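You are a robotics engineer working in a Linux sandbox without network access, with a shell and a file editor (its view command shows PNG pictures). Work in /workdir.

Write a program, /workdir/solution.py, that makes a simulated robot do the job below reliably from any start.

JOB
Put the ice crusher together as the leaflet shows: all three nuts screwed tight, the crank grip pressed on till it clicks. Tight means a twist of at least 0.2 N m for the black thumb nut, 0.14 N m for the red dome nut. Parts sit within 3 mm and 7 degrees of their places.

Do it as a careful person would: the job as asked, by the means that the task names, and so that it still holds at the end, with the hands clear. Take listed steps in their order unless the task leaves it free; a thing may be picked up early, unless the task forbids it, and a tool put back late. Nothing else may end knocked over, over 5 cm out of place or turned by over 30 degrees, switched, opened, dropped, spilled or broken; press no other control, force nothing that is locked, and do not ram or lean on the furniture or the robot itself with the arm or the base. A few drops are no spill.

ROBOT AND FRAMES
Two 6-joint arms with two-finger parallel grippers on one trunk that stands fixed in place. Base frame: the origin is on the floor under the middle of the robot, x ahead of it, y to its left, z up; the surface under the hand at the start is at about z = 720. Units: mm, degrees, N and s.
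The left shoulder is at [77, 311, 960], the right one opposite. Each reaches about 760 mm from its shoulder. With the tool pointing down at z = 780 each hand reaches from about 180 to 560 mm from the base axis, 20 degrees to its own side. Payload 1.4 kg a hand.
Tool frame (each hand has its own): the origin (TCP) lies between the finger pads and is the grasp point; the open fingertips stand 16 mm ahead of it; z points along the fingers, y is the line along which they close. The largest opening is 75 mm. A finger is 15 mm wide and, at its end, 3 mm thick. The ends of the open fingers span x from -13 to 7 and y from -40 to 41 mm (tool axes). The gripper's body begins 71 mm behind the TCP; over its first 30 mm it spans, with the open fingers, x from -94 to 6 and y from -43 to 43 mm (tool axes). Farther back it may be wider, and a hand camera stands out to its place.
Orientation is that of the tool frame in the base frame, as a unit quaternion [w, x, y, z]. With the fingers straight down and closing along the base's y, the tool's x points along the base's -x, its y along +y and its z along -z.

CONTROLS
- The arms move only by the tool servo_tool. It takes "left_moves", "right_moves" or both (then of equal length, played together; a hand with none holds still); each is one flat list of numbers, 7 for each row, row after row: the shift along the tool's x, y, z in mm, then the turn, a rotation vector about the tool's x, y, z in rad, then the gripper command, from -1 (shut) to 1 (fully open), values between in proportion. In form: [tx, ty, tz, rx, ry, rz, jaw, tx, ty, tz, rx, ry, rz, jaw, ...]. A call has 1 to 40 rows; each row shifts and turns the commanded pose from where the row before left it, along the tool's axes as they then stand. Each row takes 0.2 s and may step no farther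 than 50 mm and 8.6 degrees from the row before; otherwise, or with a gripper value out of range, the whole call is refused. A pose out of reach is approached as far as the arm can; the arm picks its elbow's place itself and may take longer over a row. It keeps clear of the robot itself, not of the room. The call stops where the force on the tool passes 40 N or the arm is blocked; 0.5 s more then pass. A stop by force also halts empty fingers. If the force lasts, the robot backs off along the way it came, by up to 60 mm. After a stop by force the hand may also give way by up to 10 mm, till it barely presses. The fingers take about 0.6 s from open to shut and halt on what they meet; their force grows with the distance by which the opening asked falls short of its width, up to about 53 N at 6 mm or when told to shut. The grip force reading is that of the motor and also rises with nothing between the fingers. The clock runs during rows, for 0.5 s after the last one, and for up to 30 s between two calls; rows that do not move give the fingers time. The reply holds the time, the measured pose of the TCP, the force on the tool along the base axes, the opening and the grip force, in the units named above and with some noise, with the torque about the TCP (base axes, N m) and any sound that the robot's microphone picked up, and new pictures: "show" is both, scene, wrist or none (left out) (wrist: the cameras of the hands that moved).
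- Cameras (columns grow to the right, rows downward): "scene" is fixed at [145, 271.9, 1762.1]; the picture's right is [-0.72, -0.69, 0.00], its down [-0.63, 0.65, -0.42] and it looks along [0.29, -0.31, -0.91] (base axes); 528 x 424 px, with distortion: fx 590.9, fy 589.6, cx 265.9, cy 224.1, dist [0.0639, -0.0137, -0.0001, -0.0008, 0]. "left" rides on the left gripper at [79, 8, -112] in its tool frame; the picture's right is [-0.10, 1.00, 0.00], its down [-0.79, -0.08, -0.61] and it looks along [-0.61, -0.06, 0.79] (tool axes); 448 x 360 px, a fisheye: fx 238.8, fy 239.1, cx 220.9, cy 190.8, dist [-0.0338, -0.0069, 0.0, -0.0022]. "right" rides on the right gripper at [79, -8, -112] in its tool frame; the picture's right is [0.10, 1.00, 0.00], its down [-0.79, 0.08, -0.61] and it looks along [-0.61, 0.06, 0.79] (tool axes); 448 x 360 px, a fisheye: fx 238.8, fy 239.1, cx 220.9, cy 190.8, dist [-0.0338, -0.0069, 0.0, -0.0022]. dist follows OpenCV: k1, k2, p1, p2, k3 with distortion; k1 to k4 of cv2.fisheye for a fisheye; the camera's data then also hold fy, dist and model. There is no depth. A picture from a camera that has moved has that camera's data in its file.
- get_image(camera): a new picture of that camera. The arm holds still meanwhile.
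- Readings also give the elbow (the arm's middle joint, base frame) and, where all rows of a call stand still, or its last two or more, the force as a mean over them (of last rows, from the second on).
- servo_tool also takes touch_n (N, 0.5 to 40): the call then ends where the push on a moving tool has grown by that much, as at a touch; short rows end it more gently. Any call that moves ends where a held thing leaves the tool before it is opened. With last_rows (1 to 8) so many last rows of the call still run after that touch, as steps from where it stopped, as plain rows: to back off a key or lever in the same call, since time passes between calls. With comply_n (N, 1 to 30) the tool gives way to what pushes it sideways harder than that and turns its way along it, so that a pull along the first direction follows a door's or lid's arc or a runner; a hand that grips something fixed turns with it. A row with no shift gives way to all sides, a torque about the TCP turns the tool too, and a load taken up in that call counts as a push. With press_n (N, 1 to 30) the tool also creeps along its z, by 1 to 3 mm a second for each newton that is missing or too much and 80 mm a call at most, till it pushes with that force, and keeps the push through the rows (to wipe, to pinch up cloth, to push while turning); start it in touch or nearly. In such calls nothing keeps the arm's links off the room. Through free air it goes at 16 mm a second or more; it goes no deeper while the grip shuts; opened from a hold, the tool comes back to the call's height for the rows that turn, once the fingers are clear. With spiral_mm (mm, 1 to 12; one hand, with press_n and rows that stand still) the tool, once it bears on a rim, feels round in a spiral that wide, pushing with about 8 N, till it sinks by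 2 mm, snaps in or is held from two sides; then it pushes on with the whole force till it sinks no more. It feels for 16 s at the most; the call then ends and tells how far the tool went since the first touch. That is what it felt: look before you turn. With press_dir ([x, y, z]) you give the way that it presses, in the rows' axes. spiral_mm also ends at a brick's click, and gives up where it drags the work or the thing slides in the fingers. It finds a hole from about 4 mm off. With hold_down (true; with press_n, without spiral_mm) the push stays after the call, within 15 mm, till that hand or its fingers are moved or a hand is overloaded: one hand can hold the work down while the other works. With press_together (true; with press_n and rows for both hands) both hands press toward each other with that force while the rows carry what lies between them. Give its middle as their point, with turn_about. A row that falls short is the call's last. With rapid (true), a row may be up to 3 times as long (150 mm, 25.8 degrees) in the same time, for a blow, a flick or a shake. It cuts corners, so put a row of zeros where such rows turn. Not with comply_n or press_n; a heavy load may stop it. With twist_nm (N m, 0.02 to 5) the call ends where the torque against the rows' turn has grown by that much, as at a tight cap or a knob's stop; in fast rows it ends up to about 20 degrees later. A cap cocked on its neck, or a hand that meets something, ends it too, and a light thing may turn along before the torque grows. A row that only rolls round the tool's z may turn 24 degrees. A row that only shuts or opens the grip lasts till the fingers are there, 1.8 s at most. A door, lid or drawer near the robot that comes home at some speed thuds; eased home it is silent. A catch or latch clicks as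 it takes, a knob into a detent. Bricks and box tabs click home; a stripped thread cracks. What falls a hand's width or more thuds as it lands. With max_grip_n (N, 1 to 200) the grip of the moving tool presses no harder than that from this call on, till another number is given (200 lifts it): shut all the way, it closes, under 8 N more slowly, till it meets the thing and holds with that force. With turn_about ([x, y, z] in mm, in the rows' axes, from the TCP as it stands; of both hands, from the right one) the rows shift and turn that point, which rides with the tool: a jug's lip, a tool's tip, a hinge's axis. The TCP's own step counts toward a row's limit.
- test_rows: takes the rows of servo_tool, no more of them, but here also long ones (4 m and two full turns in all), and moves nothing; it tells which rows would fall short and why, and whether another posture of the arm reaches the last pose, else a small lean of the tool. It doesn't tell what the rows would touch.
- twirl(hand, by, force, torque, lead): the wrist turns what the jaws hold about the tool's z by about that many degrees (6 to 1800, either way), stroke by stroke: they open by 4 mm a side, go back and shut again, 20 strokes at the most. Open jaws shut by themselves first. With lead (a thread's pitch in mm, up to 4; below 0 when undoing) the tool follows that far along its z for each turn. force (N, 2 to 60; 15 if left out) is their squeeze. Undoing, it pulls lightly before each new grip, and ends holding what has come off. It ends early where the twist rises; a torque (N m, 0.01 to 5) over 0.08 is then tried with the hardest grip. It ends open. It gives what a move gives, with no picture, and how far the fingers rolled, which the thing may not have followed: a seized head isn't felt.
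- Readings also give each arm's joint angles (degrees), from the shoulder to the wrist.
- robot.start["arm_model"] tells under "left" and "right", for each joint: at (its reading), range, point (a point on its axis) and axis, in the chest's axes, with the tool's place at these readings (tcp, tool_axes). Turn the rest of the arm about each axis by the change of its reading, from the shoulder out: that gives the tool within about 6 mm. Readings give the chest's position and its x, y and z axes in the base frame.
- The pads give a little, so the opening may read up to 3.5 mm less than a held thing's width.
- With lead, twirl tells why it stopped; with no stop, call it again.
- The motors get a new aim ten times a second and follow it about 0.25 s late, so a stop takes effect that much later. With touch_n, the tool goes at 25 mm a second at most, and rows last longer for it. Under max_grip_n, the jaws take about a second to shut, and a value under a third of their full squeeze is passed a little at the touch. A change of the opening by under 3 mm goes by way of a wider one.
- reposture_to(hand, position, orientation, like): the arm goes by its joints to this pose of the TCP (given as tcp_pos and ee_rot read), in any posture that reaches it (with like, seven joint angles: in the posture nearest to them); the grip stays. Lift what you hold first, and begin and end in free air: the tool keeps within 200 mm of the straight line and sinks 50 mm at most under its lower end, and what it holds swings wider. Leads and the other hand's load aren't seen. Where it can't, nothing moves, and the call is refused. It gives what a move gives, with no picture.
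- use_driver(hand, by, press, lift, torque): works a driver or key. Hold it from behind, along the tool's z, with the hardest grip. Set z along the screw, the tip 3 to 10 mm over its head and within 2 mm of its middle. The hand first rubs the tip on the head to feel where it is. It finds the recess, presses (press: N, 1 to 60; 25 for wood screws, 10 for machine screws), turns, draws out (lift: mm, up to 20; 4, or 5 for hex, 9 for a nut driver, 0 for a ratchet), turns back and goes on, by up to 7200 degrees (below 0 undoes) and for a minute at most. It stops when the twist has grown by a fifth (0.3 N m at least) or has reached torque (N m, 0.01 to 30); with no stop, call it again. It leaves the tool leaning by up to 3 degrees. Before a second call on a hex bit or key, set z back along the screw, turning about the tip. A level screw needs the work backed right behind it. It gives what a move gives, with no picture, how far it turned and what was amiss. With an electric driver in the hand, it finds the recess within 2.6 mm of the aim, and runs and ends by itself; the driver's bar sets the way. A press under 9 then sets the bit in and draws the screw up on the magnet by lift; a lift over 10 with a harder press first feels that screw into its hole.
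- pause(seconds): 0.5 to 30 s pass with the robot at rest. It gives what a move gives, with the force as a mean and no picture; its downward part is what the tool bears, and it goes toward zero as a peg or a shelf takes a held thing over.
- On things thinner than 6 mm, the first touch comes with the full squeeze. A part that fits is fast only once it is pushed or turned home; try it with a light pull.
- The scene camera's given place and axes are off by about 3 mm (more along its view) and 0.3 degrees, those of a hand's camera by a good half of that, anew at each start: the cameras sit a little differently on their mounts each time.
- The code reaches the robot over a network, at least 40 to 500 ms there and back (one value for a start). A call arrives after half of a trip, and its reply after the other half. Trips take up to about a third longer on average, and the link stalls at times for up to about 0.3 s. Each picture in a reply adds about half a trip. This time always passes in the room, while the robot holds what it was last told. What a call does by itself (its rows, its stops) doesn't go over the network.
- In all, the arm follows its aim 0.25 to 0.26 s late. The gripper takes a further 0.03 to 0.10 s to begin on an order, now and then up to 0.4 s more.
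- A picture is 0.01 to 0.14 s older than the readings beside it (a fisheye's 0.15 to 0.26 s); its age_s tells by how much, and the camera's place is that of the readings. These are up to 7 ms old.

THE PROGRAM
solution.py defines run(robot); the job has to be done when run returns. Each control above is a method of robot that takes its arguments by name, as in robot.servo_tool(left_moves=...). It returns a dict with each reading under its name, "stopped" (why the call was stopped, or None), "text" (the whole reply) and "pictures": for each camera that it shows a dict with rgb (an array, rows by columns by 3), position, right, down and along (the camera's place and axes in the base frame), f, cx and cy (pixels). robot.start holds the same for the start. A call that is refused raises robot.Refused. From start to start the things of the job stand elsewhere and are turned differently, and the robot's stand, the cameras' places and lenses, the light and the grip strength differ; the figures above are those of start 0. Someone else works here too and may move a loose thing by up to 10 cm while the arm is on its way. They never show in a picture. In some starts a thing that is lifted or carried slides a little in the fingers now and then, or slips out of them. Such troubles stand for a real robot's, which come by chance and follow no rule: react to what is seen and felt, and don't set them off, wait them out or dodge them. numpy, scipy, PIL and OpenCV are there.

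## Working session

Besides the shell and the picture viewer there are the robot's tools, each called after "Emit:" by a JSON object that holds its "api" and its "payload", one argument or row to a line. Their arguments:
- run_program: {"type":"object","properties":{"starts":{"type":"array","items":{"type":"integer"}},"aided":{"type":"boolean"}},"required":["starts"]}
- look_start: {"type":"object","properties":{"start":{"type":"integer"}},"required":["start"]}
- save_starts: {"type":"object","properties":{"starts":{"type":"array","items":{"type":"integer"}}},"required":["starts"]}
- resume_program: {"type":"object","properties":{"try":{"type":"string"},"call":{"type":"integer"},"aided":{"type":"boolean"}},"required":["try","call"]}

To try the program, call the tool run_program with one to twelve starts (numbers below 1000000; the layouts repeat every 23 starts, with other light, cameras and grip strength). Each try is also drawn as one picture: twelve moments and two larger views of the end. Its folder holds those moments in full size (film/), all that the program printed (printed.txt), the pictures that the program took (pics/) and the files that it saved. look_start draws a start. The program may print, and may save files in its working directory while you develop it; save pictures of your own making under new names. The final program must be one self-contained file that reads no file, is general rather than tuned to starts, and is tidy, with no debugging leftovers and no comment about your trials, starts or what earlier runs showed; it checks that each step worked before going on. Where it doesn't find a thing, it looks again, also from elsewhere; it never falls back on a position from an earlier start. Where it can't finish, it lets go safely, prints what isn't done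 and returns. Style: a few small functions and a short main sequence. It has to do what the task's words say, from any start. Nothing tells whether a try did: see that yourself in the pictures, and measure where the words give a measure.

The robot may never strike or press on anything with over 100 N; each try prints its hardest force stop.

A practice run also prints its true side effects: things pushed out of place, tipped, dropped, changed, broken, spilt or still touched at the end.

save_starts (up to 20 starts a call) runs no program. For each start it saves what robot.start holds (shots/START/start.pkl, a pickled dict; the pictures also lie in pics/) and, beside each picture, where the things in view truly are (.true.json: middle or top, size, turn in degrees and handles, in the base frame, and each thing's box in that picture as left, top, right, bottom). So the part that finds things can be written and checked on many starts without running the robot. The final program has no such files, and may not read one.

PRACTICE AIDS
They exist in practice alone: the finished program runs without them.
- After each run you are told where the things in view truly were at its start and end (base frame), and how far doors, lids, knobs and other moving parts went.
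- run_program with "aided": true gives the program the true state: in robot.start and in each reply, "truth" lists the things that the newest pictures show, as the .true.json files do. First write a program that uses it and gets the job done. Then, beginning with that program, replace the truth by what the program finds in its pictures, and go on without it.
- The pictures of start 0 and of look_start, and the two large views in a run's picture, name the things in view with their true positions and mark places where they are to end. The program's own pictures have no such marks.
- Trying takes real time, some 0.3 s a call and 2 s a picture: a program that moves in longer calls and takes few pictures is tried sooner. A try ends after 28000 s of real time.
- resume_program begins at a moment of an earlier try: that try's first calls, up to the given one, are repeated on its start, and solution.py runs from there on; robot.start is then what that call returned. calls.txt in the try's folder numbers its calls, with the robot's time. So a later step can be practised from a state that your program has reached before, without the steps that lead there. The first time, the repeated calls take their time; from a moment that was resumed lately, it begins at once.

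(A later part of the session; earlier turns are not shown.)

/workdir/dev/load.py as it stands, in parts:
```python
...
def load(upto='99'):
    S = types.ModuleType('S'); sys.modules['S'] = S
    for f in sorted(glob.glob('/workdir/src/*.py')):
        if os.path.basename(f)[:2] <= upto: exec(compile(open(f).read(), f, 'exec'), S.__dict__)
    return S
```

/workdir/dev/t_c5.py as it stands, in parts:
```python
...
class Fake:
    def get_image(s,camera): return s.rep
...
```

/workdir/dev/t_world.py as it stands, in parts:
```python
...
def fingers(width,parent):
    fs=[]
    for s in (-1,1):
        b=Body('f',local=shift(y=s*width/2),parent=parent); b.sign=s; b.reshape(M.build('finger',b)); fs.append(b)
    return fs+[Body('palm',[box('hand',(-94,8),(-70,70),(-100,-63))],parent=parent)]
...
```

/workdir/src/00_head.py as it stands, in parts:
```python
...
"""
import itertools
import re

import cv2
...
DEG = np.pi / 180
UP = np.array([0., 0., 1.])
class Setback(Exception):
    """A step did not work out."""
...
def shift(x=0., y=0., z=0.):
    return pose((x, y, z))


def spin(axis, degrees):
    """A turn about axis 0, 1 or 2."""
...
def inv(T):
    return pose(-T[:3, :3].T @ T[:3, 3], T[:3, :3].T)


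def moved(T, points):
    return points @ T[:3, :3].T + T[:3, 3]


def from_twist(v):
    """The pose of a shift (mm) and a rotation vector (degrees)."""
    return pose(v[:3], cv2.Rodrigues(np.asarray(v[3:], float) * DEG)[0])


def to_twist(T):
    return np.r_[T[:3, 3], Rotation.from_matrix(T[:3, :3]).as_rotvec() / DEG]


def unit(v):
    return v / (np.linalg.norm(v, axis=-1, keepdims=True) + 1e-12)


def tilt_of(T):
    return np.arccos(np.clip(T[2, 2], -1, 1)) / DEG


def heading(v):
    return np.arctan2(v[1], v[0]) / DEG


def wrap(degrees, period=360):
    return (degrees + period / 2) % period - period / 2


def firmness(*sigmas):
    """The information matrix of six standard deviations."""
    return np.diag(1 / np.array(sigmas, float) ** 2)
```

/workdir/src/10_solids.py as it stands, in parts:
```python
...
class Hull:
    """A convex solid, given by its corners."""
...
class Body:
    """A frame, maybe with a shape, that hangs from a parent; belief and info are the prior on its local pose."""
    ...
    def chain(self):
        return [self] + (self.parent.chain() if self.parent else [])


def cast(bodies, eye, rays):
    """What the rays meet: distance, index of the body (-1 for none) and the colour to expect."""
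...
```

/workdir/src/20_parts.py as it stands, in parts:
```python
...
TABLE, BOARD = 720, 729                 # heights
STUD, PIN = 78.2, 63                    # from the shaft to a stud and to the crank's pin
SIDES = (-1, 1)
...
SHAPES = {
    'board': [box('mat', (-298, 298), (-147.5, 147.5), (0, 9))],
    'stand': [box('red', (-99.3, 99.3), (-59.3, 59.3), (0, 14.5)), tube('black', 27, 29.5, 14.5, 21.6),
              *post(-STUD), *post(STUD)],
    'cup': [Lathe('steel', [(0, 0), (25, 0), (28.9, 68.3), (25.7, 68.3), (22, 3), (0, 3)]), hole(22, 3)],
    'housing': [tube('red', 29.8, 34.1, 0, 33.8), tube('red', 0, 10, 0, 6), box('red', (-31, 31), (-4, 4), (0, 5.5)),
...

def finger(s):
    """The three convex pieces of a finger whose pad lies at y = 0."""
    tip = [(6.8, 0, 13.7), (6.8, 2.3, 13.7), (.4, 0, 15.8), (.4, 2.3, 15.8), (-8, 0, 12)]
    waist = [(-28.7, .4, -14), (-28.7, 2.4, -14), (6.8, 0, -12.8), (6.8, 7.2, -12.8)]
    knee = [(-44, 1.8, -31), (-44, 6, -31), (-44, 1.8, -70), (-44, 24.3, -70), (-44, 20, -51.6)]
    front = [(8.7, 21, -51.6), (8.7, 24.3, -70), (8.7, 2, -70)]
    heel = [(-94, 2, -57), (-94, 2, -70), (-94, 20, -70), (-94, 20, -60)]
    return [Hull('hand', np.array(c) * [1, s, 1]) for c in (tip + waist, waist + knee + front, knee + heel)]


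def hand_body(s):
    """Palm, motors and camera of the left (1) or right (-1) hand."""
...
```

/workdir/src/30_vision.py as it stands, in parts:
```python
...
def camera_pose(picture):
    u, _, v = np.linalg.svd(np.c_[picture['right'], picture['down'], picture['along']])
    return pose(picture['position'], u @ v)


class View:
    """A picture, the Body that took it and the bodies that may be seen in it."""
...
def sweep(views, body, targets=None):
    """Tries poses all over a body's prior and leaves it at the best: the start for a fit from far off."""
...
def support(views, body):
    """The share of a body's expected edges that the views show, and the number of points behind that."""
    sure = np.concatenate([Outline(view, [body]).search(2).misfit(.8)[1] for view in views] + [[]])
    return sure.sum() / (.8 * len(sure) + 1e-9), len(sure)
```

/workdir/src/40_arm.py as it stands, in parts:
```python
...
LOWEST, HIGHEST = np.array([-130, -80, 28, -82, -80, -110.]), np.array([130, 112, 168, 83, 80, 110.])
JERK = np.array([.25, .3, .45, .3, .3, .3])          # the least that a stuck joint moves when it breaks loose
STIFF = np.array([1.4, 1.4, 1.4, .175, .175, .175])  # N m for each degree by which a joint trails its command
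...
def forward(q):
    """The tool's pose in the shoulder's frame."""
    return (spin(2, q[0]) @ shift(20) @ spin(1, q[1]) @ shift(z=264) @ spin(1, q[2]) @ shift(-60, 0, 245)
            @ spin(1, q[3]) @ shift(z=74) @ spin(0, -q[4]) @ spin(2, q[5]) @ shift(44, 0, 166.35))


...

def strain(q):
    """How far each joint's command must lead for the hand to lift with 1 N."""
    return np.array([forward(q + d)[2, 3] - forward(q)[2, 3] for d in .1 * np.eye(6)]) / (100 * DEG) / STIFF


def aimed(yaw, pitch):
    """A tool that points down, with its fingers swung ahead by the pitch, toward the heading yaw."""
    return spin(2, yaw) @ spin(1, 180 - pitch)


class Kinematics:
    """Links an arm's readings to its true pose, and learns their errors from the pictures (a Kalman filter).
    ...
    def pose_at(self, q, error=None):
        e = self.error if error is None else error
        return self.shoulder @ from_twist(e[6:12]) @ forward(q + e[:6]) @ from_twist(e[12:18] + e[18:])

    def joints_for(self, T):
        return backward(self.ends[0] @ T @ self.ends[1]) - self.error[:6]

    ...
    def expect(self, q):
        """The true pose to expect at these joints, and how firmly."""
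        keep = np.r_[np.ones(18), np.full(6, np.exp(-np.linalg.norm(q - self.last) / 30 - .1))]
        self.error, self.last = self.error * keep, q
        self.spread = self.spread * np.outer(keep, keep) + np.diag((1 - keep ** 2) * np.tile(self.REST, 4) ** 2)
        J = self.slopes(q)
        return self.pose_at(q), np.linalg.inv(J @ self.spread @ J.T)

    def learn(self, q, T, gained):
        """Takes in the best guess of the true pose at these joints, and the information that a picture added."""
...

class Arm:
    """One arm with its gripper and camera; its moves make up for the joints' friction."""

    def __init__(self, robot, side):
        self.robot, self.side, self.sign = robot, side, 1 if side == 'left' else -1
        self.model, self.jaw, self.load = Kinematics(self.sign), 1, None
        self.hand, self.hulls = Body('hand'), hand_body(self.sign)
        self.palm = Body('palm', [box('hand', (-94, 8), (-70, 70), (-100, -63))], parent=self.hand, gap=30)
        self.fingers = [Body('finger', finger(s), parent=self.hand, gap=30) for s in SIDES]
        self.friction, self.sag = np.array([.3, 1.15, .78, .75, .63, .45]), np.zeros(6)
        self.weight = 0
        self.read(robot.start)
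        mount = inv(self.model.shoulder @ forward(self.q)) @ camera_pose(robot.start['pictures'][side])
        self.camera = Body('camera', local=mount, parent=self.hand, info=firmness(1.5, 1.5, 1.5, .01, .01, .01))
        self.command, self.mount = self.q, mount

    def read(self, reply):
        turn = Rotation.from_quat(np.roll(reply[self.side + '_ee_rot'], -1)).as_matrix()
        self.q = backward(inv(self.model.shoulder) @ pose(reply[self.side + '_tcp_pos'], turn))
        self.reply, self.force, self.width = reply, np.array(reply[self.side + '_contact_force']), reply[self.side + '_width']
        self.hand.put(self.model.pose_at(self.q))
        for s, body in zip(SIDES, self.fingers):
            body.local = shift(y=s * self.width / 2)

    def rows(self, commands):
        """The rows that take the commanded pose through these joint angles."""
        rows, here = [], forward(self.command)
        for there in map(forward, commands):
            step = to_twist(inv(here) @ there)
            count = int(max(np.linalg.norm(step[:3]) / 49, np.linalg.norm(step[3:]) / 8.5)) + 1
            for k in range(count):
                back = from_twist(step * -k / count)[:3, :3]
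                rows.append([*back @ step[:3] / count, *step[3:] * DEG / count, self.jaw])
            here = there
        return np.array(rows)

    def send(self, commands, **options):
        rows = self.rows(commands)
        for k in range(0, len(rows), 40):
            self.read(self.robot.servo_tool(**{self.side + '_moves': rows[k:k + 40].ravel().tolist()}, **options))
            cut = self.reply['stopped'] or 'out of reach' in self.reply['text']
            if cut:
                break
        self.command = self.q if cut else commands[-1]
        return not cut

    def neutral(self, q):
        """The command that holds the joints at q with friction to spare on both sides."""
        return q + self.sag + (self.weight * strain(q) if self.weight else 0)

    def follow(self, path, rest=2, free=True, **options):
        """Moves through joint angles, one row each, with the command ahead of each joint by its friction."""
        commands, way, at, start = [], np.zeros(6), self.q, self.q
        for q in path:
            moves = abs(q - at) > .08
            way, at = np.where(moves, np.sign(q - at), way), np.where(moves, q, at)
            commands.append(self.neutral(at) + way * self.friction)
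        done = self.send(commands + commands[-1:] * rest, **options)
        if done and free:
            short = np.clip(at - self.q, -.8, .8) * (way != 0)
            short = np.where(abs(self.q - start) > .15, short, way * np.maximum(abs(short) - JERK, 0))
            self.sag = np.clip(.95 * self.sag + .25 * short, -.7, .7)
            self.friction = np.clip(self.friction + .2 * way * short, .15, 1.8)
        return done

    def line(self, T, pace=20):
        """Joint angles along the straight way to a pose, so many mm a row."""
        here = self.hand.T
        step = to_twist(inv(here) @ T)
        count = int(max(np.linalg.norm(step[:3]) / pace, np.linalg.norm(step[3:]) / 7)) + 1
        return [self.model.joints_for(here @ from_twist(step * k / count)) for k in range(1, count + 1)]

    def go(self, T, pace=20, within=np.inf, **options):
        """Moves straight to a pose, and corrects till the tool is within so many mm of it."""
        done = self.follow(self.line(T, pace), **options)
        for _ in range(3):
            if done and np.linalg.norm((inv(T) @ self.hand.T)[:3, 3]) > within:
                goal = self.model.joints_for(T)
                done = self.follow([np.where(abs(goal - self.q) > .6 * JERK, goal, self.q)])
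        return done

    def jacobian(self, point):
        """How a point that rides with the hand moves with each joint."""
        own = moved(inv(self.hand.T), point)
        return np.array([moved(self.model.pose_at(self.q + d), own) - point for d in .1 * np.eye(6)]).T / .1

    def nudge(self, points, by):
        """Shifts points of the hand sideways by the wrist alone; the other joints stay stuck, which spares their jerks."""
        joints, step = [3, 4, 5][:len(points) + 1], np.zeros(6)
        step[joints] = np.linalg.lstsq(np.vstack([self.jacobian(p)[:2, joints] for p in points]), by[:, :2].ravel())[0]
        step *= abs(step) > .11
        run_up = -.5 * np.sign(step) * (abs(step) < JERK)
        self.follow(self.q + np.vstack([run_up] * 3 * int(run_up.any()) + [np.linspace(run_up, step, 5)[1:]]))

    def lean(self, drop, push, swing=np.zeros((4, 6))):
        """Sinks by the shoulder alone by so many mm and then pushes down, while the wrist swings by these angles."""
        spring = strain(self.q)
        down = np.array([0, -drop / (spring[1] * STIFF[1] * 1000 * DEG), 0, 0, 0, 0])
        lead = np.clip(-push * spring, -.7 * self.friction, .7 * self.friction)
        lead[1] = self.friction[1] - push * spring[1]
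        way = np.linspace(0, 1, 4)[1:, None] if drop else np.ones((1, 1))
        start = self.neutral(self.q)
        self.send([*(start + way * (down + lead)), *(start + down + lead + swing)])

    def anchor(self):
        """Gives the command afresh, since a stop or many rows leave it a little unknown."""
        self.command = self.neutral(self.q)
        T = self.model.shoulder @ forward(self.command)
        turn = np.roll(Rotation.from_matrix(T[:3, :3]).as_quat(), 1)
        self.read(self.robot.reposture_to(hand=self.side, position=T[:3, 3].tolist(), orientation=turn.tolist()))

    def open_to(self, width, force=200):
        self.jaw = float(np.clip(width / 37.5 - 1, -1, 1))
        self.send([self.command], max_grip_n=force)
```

```bash
cd /workdir; cp -r src tmp/src_old; python3 - <<'E'
import re
p='src/40_arm.py'; s=open(p).read()
a=s.index("class Arm:")
s=s[:a]+'''class Arm:
    """One arm with its gripper and camera; its moves make up for the joints' friction."""

    def __init__(self, robot, side):
        self.robot, self.side, self.sign = robot, side, 1 if side == 'left' else -1
        self.model, self.jaw, self.load = Kinematics(self.sign), 1, None
        self.hand, self.hulls = Body('hand'), hand_body(self.sign)
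        self.palm = Body('palm', [box('hand', (-94, 8), (-70, 70), (-100, -63))], parent=self.hand, gap=30)
        self.fingers = [Body('finger', finger(s), parent=self.hand, gap=30) for s in SIDES]
        self.friction, self.sag = np.array([.3, 1.15, .78, .75, .63, .45]), np.zeros(6)
        self.read(robot.start)
        mount = inv(self.model.shoulder @ forward(self.q)) @ camera_pose(robot.start['pictures'][side])
        self.camera = Body('camera', local=mount, parent=self.hand, info=firmness(1.5, 1.5, 1.5, .01, .01, .01))
        self.command = self.q

    def read(self, reply):
        """Takes in a reply's readings; the tool's position makes the rounded joint angles finer."""
        j, mirror = reply[self.side + '_joint angles'], -self.sign
        q = np.array([mirror * j[0], j[1], j[3], j[4], mirror * (90 - j[5]), mirror * j[6]])
        J, gap = levers(q), reply[self.side + '_tcp_pos'] - (self.model.shoulder @ forward(q))[:3, 3]
        self.q = q + J.T @ np.linalg.solve(J @ J.T + 8 * np.eye(3), gap)
        self.reply, self.width, self.twist = reply, reply[self.side + '_width'], reply[self.side + '_moment'][2]
        self.hand.put(self.model.pose_at(self.q))
        for s, body in zip(SIDES, self.fingers):
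            body.local = shift(y=s * self.width / 2)

    def rows(self, commands):
        """The rows that take the commanded pose through these joint angles."""
        rows, here = [], forward(self.command)
        for there in map(forward, commands):
            step = to_twist(inv(here) @ there)
            count = int(max(np.linalg.norm(step[:3]) / 49, np.linalg.norm(step[3:]) / 8.5)) + 1
            for k in range(count):
                back = from_twist(step * -k / count)[:3, :3]
                rows.append([*back @ step[:3] / count, *step[3:] * DEG / count, self.jaw])
            here = there
        return np.array(rows)

    def send(self, commands, **options):
        """Plays joint commands; tells whether they ran to their end."""
        rows = self.rows(commands)
        for k in range(0, len(rows), 40):
            self.read(self.robot.servo_tool(**{self.side + '_moves': rows[k:k + 40].ravel().tolist()}, **options))
            if self.reply['stopped'] or 'out of reach' in self.reply['text']:
                self.command = self.q
                return False
        self.command = commands[-1]
        return True

    def neutral(self, q):
        """The command that holds the joints at q with friction to spare on both sides."""
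        return q + self.sag + (KINDS[self.load.name].weight * strain(q) if self.load else 0)

    def follow(self, path, rest=2, free=True, **options):
        """Moves through joint angles, one row each, with the command ahead of each joint by its friction."""
        commands, way, at, start = [], np.zeros(6), self.q, self.q
        for q in path:
            moves = abs(q - at) > .08
            way, at = np.where(moves, np.sign(q - at), way), np.where(moves, q, at)
            commands.append(self.neutral(at) + way * self.friction)
        done = self.send(commands + commands[-1:] * rest, **options)
        if done and free:
            short = np.clip(at - self.q, -.8, .8) * (way != 0)
            short = np.where(abs(self.q - start) > .15, short, way * np.maximum(abs(short) - JERK, 0))
            self.sag = np.clip(.95 * self.sag + .25 * short, -.7, .7)
            self.friction = np.clip(self.friction + .2 * way * short, .15, 1.8)
        return done

    def line(self, T, pace):
        """Joint angles along the straight way to a pose, so many mm a row."""
        here = self.hand.T
        step = to_twist(inv(here) @ T)
        count = int(max(np.linalg.norm(step[:3]) / pace, np.linalg.norm(step[3:]) / 7)) + 1
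        return [self.model.joints_for(here @ from_twist(step * k / count)) for k in range(1, count + 1)]

    def go(self, T, pace=12, within=np.inf, **options):
        """Moves straight to a pose, and corrects till the tool is within so many mm of it."""
        done = self.follow(self.line(T, pace), **options)
        for _ in range(3):
            if done and np.linalg.norm((inv(T) @ self.hand.T)[:3, 3]) > within:
                goal = self.model.joints_for(T)
                done = self.follow([np.where(abs(goal - self.q) > .6 * JERK, goal, self.q)])
        return done

    def nudge(self, points, by):
        """Shifts points of the hand sideways by the wrist alone, which spares them the jerks of the big joints."""
        joints, step = [3, 4, 5][:len(points) + 1], np.zeros(6)
        own = moved(inv(self.hand.T), points)
        J = np.array([(moved(self.model.pose_at(self.q + d), own) - points)[:, :2].ravel() for d in .1 * np.eye(6)]).T / .1
        step[joints] = np.linalg.lstsq(J[:, joints], by[:, :2].ravel(), rcond=None)[0].clip(-3, 3)
        step *= abs(step) > .11
        run_up = -.5 * np.sign(step) * (abs(step) < JERK)
        self.follow(self.q + np.vstack([run_up] * 3 * int(run_up.any()) + [np.linspace(run_up, step, 5)[1:]]))

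    def shoulder_step(self, up):
        return np.array([0, up / levers(self.q)[2, 1], 0, 0, 0, 0])

    def hoist(self, up):
        """Lifts the hand by the shoulder alone."""
        self.follow(self.q + np.linspace(0, 1, 4)[1:, None] * self.shoulder_step(up), free=False)

    def lean(self, drop, push, swing=np.zeros((4, 6))):
        """Sinks by the shoulder alone by so many mm and then pushes down, while the wrist swings by these angles."""
        spring = strain(self.q)
        lead = np.clip(-push * spring, -.7 * self.friction, .7 * self.friction)
        lead[1] = self.friction[1] - push * spring[1]
        start, step = self.neutral(self.q), self.shoulder_step(-drop) + lead
        self.send([*(start + np.linspace(0, 1, 4)[1:, None] * step), *(start + step + swing)])

    def anchor(self):
        """Gives the command afresh, since a stop or many rows leave it a little unknown."""
        command = self.neutral(self.q)
        T = self.model.shoulder @ forward(command)
        turn = np.roll(Rotation.from_matrix(T[:3, :3]).as_quat(), 1)
        with contextlib.suppress(self.robot.Refused):
            self.read(self.robot.reposture_to(hand=self.side, position=T[:3, 3].tolist(), orientation=turn.tolist()))
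            self.command = command

    def open_to(self, width, force=200):
        self.jaw = float(np.clip(width / 37.5 - 1, -1, 1))
        self.send([self.command], max_grip_n=force)
'''
s=s.replace('''def strain(q):
    """How far each joint's command must lead for the hand to lift with 1 N."""
    return np.array([forward(q + d)[2, 3] - forward(q)[2, 3] for d in .1 * np.eye(6)]) / (100 * DEG) / STIFF
''','''def levers(q):
    """How the tool's position changes with each joint (mm a degree)."""
    return (np.array([forward(q + d)[:3, 3] for d in .1 * np.eye(6)]) - forward(q)[:3, 3]).T / .1


def strain(q):
    """How far each joint's command must lead for the hand to lift with 1 N."""
    return levers(q)[2] / (1000 * DEG) / STIFF
''')
open(p,'w').write(s)
p='src/00_head.py'; s=open(p).read()
s=s.replace("import itertools\nimport re\n","import collections\nimport contextlib\nimport copy\nimport itertools\n")
open(p,'w').write(s)
p='src/20_parts.py'; s=open(p).read()
s=s.replace('''

def finger(s):''','''
# weight; the pinch's width, its distance from the axis and heights for the fingertips; the part beneath and the seat's
# height on it; and heights over that seat at which the part first touches, clears all and is let go.
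Kind = collections.namedtuple('Kind', 'weight width aside tips base seat entry clear release')
KINDS = {
    'stand': Kind(0, 18, STUD, (60, 85), None, 0, 0, 0, 0),
    'cup': Kind(1.3, 57, 0, (48,), 'stand', 16, 5.6, 8, 0),
    'housing': Kind(2.9, 8, 0, (62, 78), 'stand', 90, 34.5, 35, 0),
    'bush': Kind(.3, 20, 0, (2.5,), 'housing', 6, 120, 120, 52),
    'ring': Kind(2.7, 59, 0, (26,), 'housing', 3.5, 30.5, 122, 12),
    'rotor': Kind(2.6, 19, 0, (42, 58), 'housing', 18, 108, 108, 0),
    'hopper': Kind(.8, 4, 41, (38,), 'stand', 124, 22.5, 92, 0),
    'nut': Kind(.2, 25, 0, (3.5,), 'stand', 135.5, 11.3, 12, 6),
    'lid': Kind(.5, 33.5, 0, (11,), 'rotor', 60, 27.5, 48, 0),
    'crank': Kind(.6, 24.8, 0, (2.5,), 'rotor', 88, 9.7, 20, 0),
    'dome': Kind(.2, 24.4, 0, (3.5,), 'crank', 10, 10, 10, 6),
    'grip': Kind(.1, 22, 0, (16,), 'crank', 8.2, 13.5, 14, 4),
}


def finger(s):''')
open(p,'w').write(s)
E
cat > src/50_bench.py <<'E'
# ---------------------------------------------------------------- what stands on the table

FLAT, LEANING = firmness(2, 2, .05, .05, .05, 2), firmness(2, 2, 2, 4, 4, 3)
IN_HAND, SEATED = firmness(1.5, 1.5, 1.5, 2, 2, 3), firmness(.6, .6, .3, .3, .3, 2)


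def hand_hulls(arm, width):
    """The hand's convex pieces, each with its offset."""
    hulls = [(hull, np.zeros(3)) for hull in arm.hulls]
    return hulls + [(hull, np.array([0, s * width / 2, 0])) for s, f in zip(SIDES, arm.fingers) for hull in f.solids]


def along(stops, pace):
    """Joint angles along a broken line, at most so many degrees apart."""
    return np.vstack([np.linspace(a, b, int(abs((b - a) * [1.2, 1.2, 1.2, 1, 1, .8]).max() / pace) + 2)[1:]
                      for a, b in zip(stops, stops[1:])])


class Room:
    """The obstacles, as points, and how far a hand stays from them."""

    def __init__(self, bench, without=None):
        bodies = [b for b in bench.parts + bench.furniture if without not in b.chain() and not bench.holder(b)]
        self.ground, self.points = bench.ground, np.vstack([moved(b.T, b.skin) for b in bodies])
        self.few = self.points[np.unique((self.points / 9).round(), axis=0, return_index=True)[1]]

    def gap(self, hulls, T, limit, rough=False):
        """The least distance, up to a limit, between anything and these pieces of a hand at T."""
        corners = moved(T, np.vstack([hull.corners + offset for hull, offset in hulls]))
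        points = self.few if rough else self.points
        points = points[points[:, 2] > corners[:, 2].min() - limit]
        points = moved(inv(T), points[((points > corners.min(0) - limit) & (points < corners.max(0) + limit)).all(1)])
        return min(limit, (corners[:, 2] - self.ground(corners, 4)).min() + 3,
                   *(hull.distance(points - offset).min(initial=limit) for hull, offset in hulls))


class Bench:
    """The robot and all that it knows of the table."""

    def __init__(self, robot):
        self.robot, self.arms = robot, [Arm(robot, side) for side in ('left', 'right')]
        self.board, self.parts, self.random = Body('board', SHAPES['board'], gap=50), [], np.random.default_rng(0)
        leaflet = Hull('paper', [(x, y, z) for x in (-135, 305) for y, z in ((235, 0), (370, 270), (420, 270), (420, 0))])
        self.furniture = [Body('leaflet', [leaflet], parent=self.board, gap=12),
                          Body('trunk', [box('hand', (0, 125), (-200, 200), (700, 1000))], gap=12)]

    def part(self, name):
        return next(part for part in self.parts if part.name == name)

    def holder(self, body):
        return next((arm for arm in self.arms if arm.hand in body.chain()), None)

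    def ground(self, points, margin=0):
        x, y, _ = abs(moved(inv(self.board.T), points)).T
        return np.where((x < 299 + margin) & (y < 149 + margin), BOARD, TABLE)

    def lay(self, part, T, eye=None):
        """Notes that a part lies loose at about this pose; it is slid along the line of sight till it has support."""
        for _ in range(2):
            skin = moved(T, part.skin)
            ray = UP if eye is None else unit(eye - skin.mean(0))
            T = shift(*ray * (self.ground(skin) - skin[:, 2]).max() / ray[2]) @ T
        on_edge = np.ptp(self.ground(skin, 3) + self.ground(skin, -3)) > 0 and part.name != 'stand'
        if tilt_of(T) < 35 and not on_edge:
            part.put(shift(*T[:2, 3], self.ground(skin).max()) @ spin(2, heading(T[:2, 0])), None, FLAT)
        else:
            part.put(T, None, LEANING)

    def look(self, arm, *subjects):
        """Takes a picture; measures the hand's pose from the things around it, and the subjects' poses too."""
        picture = self.robot.get_image(camera=arm.side)['pictures'][arm.side]
        expected, firm = arm.model.expect(arm.q)
        arm.hand.put(expected, None, firm)
        things = [self.board] + self.parts
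        view = View(picture, arm.camera, things + arm.fingers + [arm.palm])
        marks = [b for b in things if not self.holder(b) and not set(b.chain()) & set(subjects)]
        sweep([view], arm.hand, marks)
        fit([view], [arm.hand], marks, (6, 3))
        for body in subjects:
            if body.info is not SEATED:
                sweep([view], body, [b for b in things if body in b.chain()])
        gained = fit([view], [arm.hand, *subjects], things, (4, 2))
        arm.model.learn(arm.q, arm.hand.local, gained[:6, :6] / 4)
        return view

    def route(self, arm, goal):
        """Joint angles along a way to the goal that keeps clear of everything."""
        room, hulls = Room(self), hand_hulls(arm, max(arm.width, 37.5 * (arm.jaw + 1)))
        if arm.load:
            hulls.append((Hull('hand', moved(arm.load.local, arm.load.skin[::5])), np.zeros(3)))
        ends = [(q, room.gap(hulls, arm.model.pose_at(q), 25, True)) for q in (arm.q, goal)]

        def free(q):
            wanted = min(25, *(gap - 2 + 1.5 * abs(q - end).max() for end, gap in ends))
            return room.gap(hulls, arm.model.pose_at(q), 25, True) >= wanted

        for attempt in range(600):
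            size = min(attempt / 40, 1) ** .5
            lift = self.random.uniform([-12, -40, -20, -25, -15, -30], [12, -5, 30, 25, 15, 30], (2, 6)) * size
            vias = np.clip([arm.q + lift[0], goal + lift[1]], LOWEST, HIGHEST)
            stops = [arm.q, *(vias if attempt else []), goal]
            if all(map(free, self.random.permutation(along(stops, 2)))):
                return along(stops, 6)
        raise Setback(f'no free way for the {arm.side} hand')

    def travel(self, arm, T):
        done = arm.follow(self.route(arm, arm.model.joints_for(T)), rest=3)
        trouble = arm.reply['stopped']
        arm.anchor()
        if not done:
            raise Setback(trouble or f'the {arm.side} arm fell short')

    def park(self, arm):
        T = shift(250, 470 * arm.sign, 1010) @ aimed(30 * arm.sign, 0)
        if np.linalg.norm(arm.hand.T[:3, 3] - T[:3, 3]) > 40:
            self.travel(arm, T)

    def visit(self, arm, T):
        """Takes a hand to a pose, with the other one out of its way."""
        self.park(self.arms[arm is self.arms[0]])
        self.travel(arm, T)


E
cat > src/60_plan.py <<'E'
# ---------------------------------------------------------------- choosing a hand and a pinch

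HOVER = 45
PITCHES, ODD_PITCHES = (0, 15, 30, 42, 52), (-45, -30, 60)
FINGERTIP = np.array([(7, 0, 14.5), (0, 0, 16), (-9, 0, 12), (-28, 0, -14)])
TURNS = range(0, 360, 15)


def raised(T, by):
    return shift(z=by) @ T


def withdrawn(T, by):
    """A hand's pose farther up, with the same things between its fingers."""
    return shift(*by * unit(UP - T[:3, 1] * T[2, 1])) @ T


def opening(name, play):
    return min(75, KINDS[name].width + play)


def pinch_at(tip, pitch, aside=0):
    """The hand's pose in a part's frame with the fingertips at this height."""
    drop = -moved(aimed(0, pitch), FINGERTIP)[:, 2].min()
    return shift(-1.5 - pitch / (20 if pitch > 0 else 6.5), aside, tip + drop) @ aimed(0, pitch)


def pinches(name, pitches):
    """The hand's possible poses in a part's frame, each with its pitch."""
    kind, turns = KINDS[name], [turn for turn in TURNS if name != 'crank' or abs(wrap(turn, 180)) <= 30]
    for tip, pitch, s in itertools.product(kind.tips, pitches, SIDES if kind.aside else (1,)):
        yield from ((spin(2, turn) @ pinch_at(tip, pitch, s * kind.aside), pitch) for turn in turns)


class Chooser:
    """Rates poses of a hand by how well they are reached and how clear of things they are."""

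    def __init__(self, bench, part=None):
        self.room, self.known = Room(bench, part), {}

    def cost(self, arm, T, width, heights, fine=0):
        """Fine moves want a well bent elbow."""
        key = arm.side, width, heights, fine, *T[:3].round(1).ravel()
        if key not in self.known:
            self.known[key] = self.rate(arm, T, width, heights, fine)
        return self.known[key]

    def rate(self, arm, T, width, heights, fine):
        joints = np.array([arm.model.joints_for(raised(T, h)) for h in (heights[0], heights[-1])])
        free = min(map(leeway, joints))
        if free < 0:
            return np.inf
        hulls = hand_hulls(arm, width)
        gap = min(self.room.gap(hulls, raised(T, h), 12) for h in heights)
        straight = max(75 - joints[:, 2].mean(), 0) ** 2 / 300
        return np.inf if gap < 2.5 else 12 / (free + 3) + 12 / gap + abs(joints[0, 4:]).sum() / 60 + fine * straight

    def taking(self, arm, part, pinch):
        return self.cost(arm, part.T @ pinch, opening(part.name, 26), (0, 20, HOVER), .3)

    def fitting(self, arm, name, T):
        """The cost of fitting a part, if the hand would be at T with the part on its seat."""
        kind = KINDS[name]
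        heights = kind.release, (kind.release + kind.entry) / 2, kind.entry + 10, kind.clear + 25
        return sum(self.cost(arm, *pair, 1) for pair in ((T, opening(name, 10), heights),)) + \
            self.cost(arm, T, opening(name, 0), (kind.entry,), 1) / 2


def choose(bench, part, goals):
    """The best (arm, pinch, goal) by which one pinch takes the part to one of the goals; None if there is none."""
    chooser, best = Chooser(bench, part), (np.inf, None)
    swings = (-25, 0, 25) if part.name == 'crank' else (0,)
    for arm, (pinch, pitch) in itertools.product(bench.arms, pinches(part.name, PITCHES)):
        cost = abs(pitch - 15) / 25 + chooser.taking(arm, part, pinch)
        for goal in goals if cost < best[0] else ():
            total = cost + np.mean([chooser.fitting(arm, part.name, goal @ spin(2, a) @ pinch) for a in swings])
            if total < best[0]:
                best = total, (arm, pinch, goal)
    return best[1]


def free_spots(bench, part):
    """Places on the board with room around them for the part, the nearest to the stand and the robot first."""
    grid = moved(bench.board.T, np.array(list(itertools.product(range(-260, 261, 26), range(-110, 111, 22), [9]))))
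    size = np.hypot(*part.skin[:, :2].T).max()
    room = np.linalg.norm(grid[:, None, :2] - Room(bench, part).few[:, :2], axis=2).min(1) - size
    liking = np.linalg.norm(grid - bench.part('stand').T[:3, 3] * [.7, .7, 1], axis=1) - 4 * np.minimum(room, 50)
    inside = (abs(moved(inv(bench.board.T), grid)[:, :2]) + min(size, 40) < [290, 140]).all(1)
    return [grid[k] for k in np.argsort(liking) if room[k] > 15 and inside[k]]


def choose_rest(chooser, arm, part, pinch, spot, tilt):
    """The cost and the hand's pose for setting a pinched part down at a spot, with its axis tilted about so far."""
    best = np.inf, None
    for pitch in (-30, -15, *PITCHES):
        held = aimed(0, pitch) @ inv(pinch)
        skin, askew = moved(held, part.skin), abs(tilt_of(held) - tilt)
        foot = np.r_[moved(held, part.middle * UP)[:2], skin[:, 2].min()]
        for turn in TURNS if askew < 16 else ():
            T = shift(*spot) @ spin(2, turn) @ shift(*-foot) @ aimed(0, pitch)
            cost = askew / 4 + chooser.cost(arm, T, opening(part.name, 14), (0, HOVER), .3)
            best = min(best, (cost, T), key=lambda option: option[0])
    return best


def choose_detour(bench, part, goals):
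    """The (arm, pinch, hand's pose) for laying a part down so that it is easier to take to its seat, or None."""
    chooser, flipped = Chooser(bench, part), tilt_of(part.T) > 135
    flip = shift(z=part.skin[:, 2].max()) @ spin(1, 180) if flipped else np.eye(4)
    options = {}
    for arm, (pinch, pitch) in itertools.product(bench.arms, pinches(part.name, PITCHES + ODD_PITCHES)):
        option = chooser.taking(arm, part, flip @ pinch), arm, flip @ pinch
        if option[0] < options.get((arm, pitch), [np.inf])[0]:
            options[arm, pitch] = option
    for spot in free_spots(bench, part)[:40] if options else ():
        plans = [(choose_rest(chooser, arm, part, pinch, spot, 90 * flipped), cost, arm, pinch)
                 for cost, arm, pinch in options.values()]
        (cost, T), _, arm, pinch = min(plans, key=lambda plan: plan[0][0] + plan[1])
        if cost < np.inf and (flipped or takeable(bench, part, T @ inv(pinch), goals)):
            return arm, pinch, T


def takeable(bench, part, T, goals):
    """Whether one pinch would take the part to its seat if it lay at T."""
    before = part.local, part.parent, part.info
    bench.lay(part, T)
    plan = choose(bench, part, goals)
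    part.put(*before)
    return plan is not None


def choose_view(bench, point, arms, skip=0):
    """A hand and a pose from which its camera sees a point well; skip passes over the best ones."""
    chooser, options = Chooser(bench), []
    for arm, pitch, turn, distance in itertools.product(arms, (0, 20, 40), (-45, 0, 45), (60, 110, 170, 240)):
        yaw = heading(point - arm.model.shoulder[:3, 3]) + turn
        T = shift(*point) @ aimed(yaw, pitch) @ shift(-40 + distance / 4, 0, -distance)
        cost, eye = chooser.cost(arm, T, 75, (-12, 0)), (T @ arm.camera.local)[:3, 3]
        if cost < np.inf:
            aims = point + 12 * np.array([(1, 0, 0), (-1, 0, 0), (0, 1, 0), (0, -1, 0), (0, 0, 1)]) - eye
            hidden = cast(bench.parts, eye, unit(aims))[0] < np.linalg.norm(aims, axis=1) - 35
            options.append((cost + distance / 60 + 2 * hidden.sum(), arm, T))
    if not options:
        raise Setback('no place to look from')
    return sorted(options, key=lambda option: option[0])[3 * skip % len(options)][1:]


def choose_strokes(bench, nut, axis):
    """The (arm, pinch, first and last angle) that turn a nut about its axis farthest in one stroke."""
    room, turns, best = Room(bench, nut), np.arange(-240, 241, 5), (0, None)
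    for arm, pitch in itertools.product(bench.arms, (15, 30, 42, 52, 62)):
        pinch, hulls = pinch_at(KINDS[nut.name].tips[0], pitch), hand_hulls(arm, opening(nut.name, 10))
        poses = [axis @ spin(2, turn) @ pinch for turn in turns]
        joints = np.array([[arm.model.joints_for(raised(T, h)) for h in (0, 30)] for T in poses])
        runs, count = ndimage.label([min(map(leeway, q)) > 3 and q[0, 2] > 40 and room.gap(hulls, T, 6) > 3
                                     for T, q in zip(poses, joints)])
        for run in range(1, count + 1):
            arc = turns[runs == run]
            worth = min(np.ptp(arc), 200) - pitch
            if np.ptp(arc) >= 60 and worth > best[0] - 70 * (best[1] is None):
                best = worth, (arm, pinch, min(arc[-1] - 5, arc.mean() + 100), max(arc[0] + 5, arc.mean() - 100))
    return best[1]


E
python3 - <<'E'
p='/workdir/src/60_plan.py'; s=open(p).read()
s=s.replace('''        return sum(self.cost(arm, *pair, 1) for pair in ((T, opening(name, 10), heights),)) + \\
            self.cost(arm, T, opening(name, 0), (kind.entry,), 1) / 2
''','''        return self.cost(arm, T, opening(name, 10), heights) + self.cost(arm, T, kind.width, (kind.entry,), 3) / 3
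''').replace("np.arange(-240, 241, 5), (0, None)","np.arange(-240, 241, 5), (-np.inf, None)").replace("worth > best[0] - 70 * (best[1] is None)","worth > best[0]")
open(p,'w').write(s)
E
```

```text
(no output)
```

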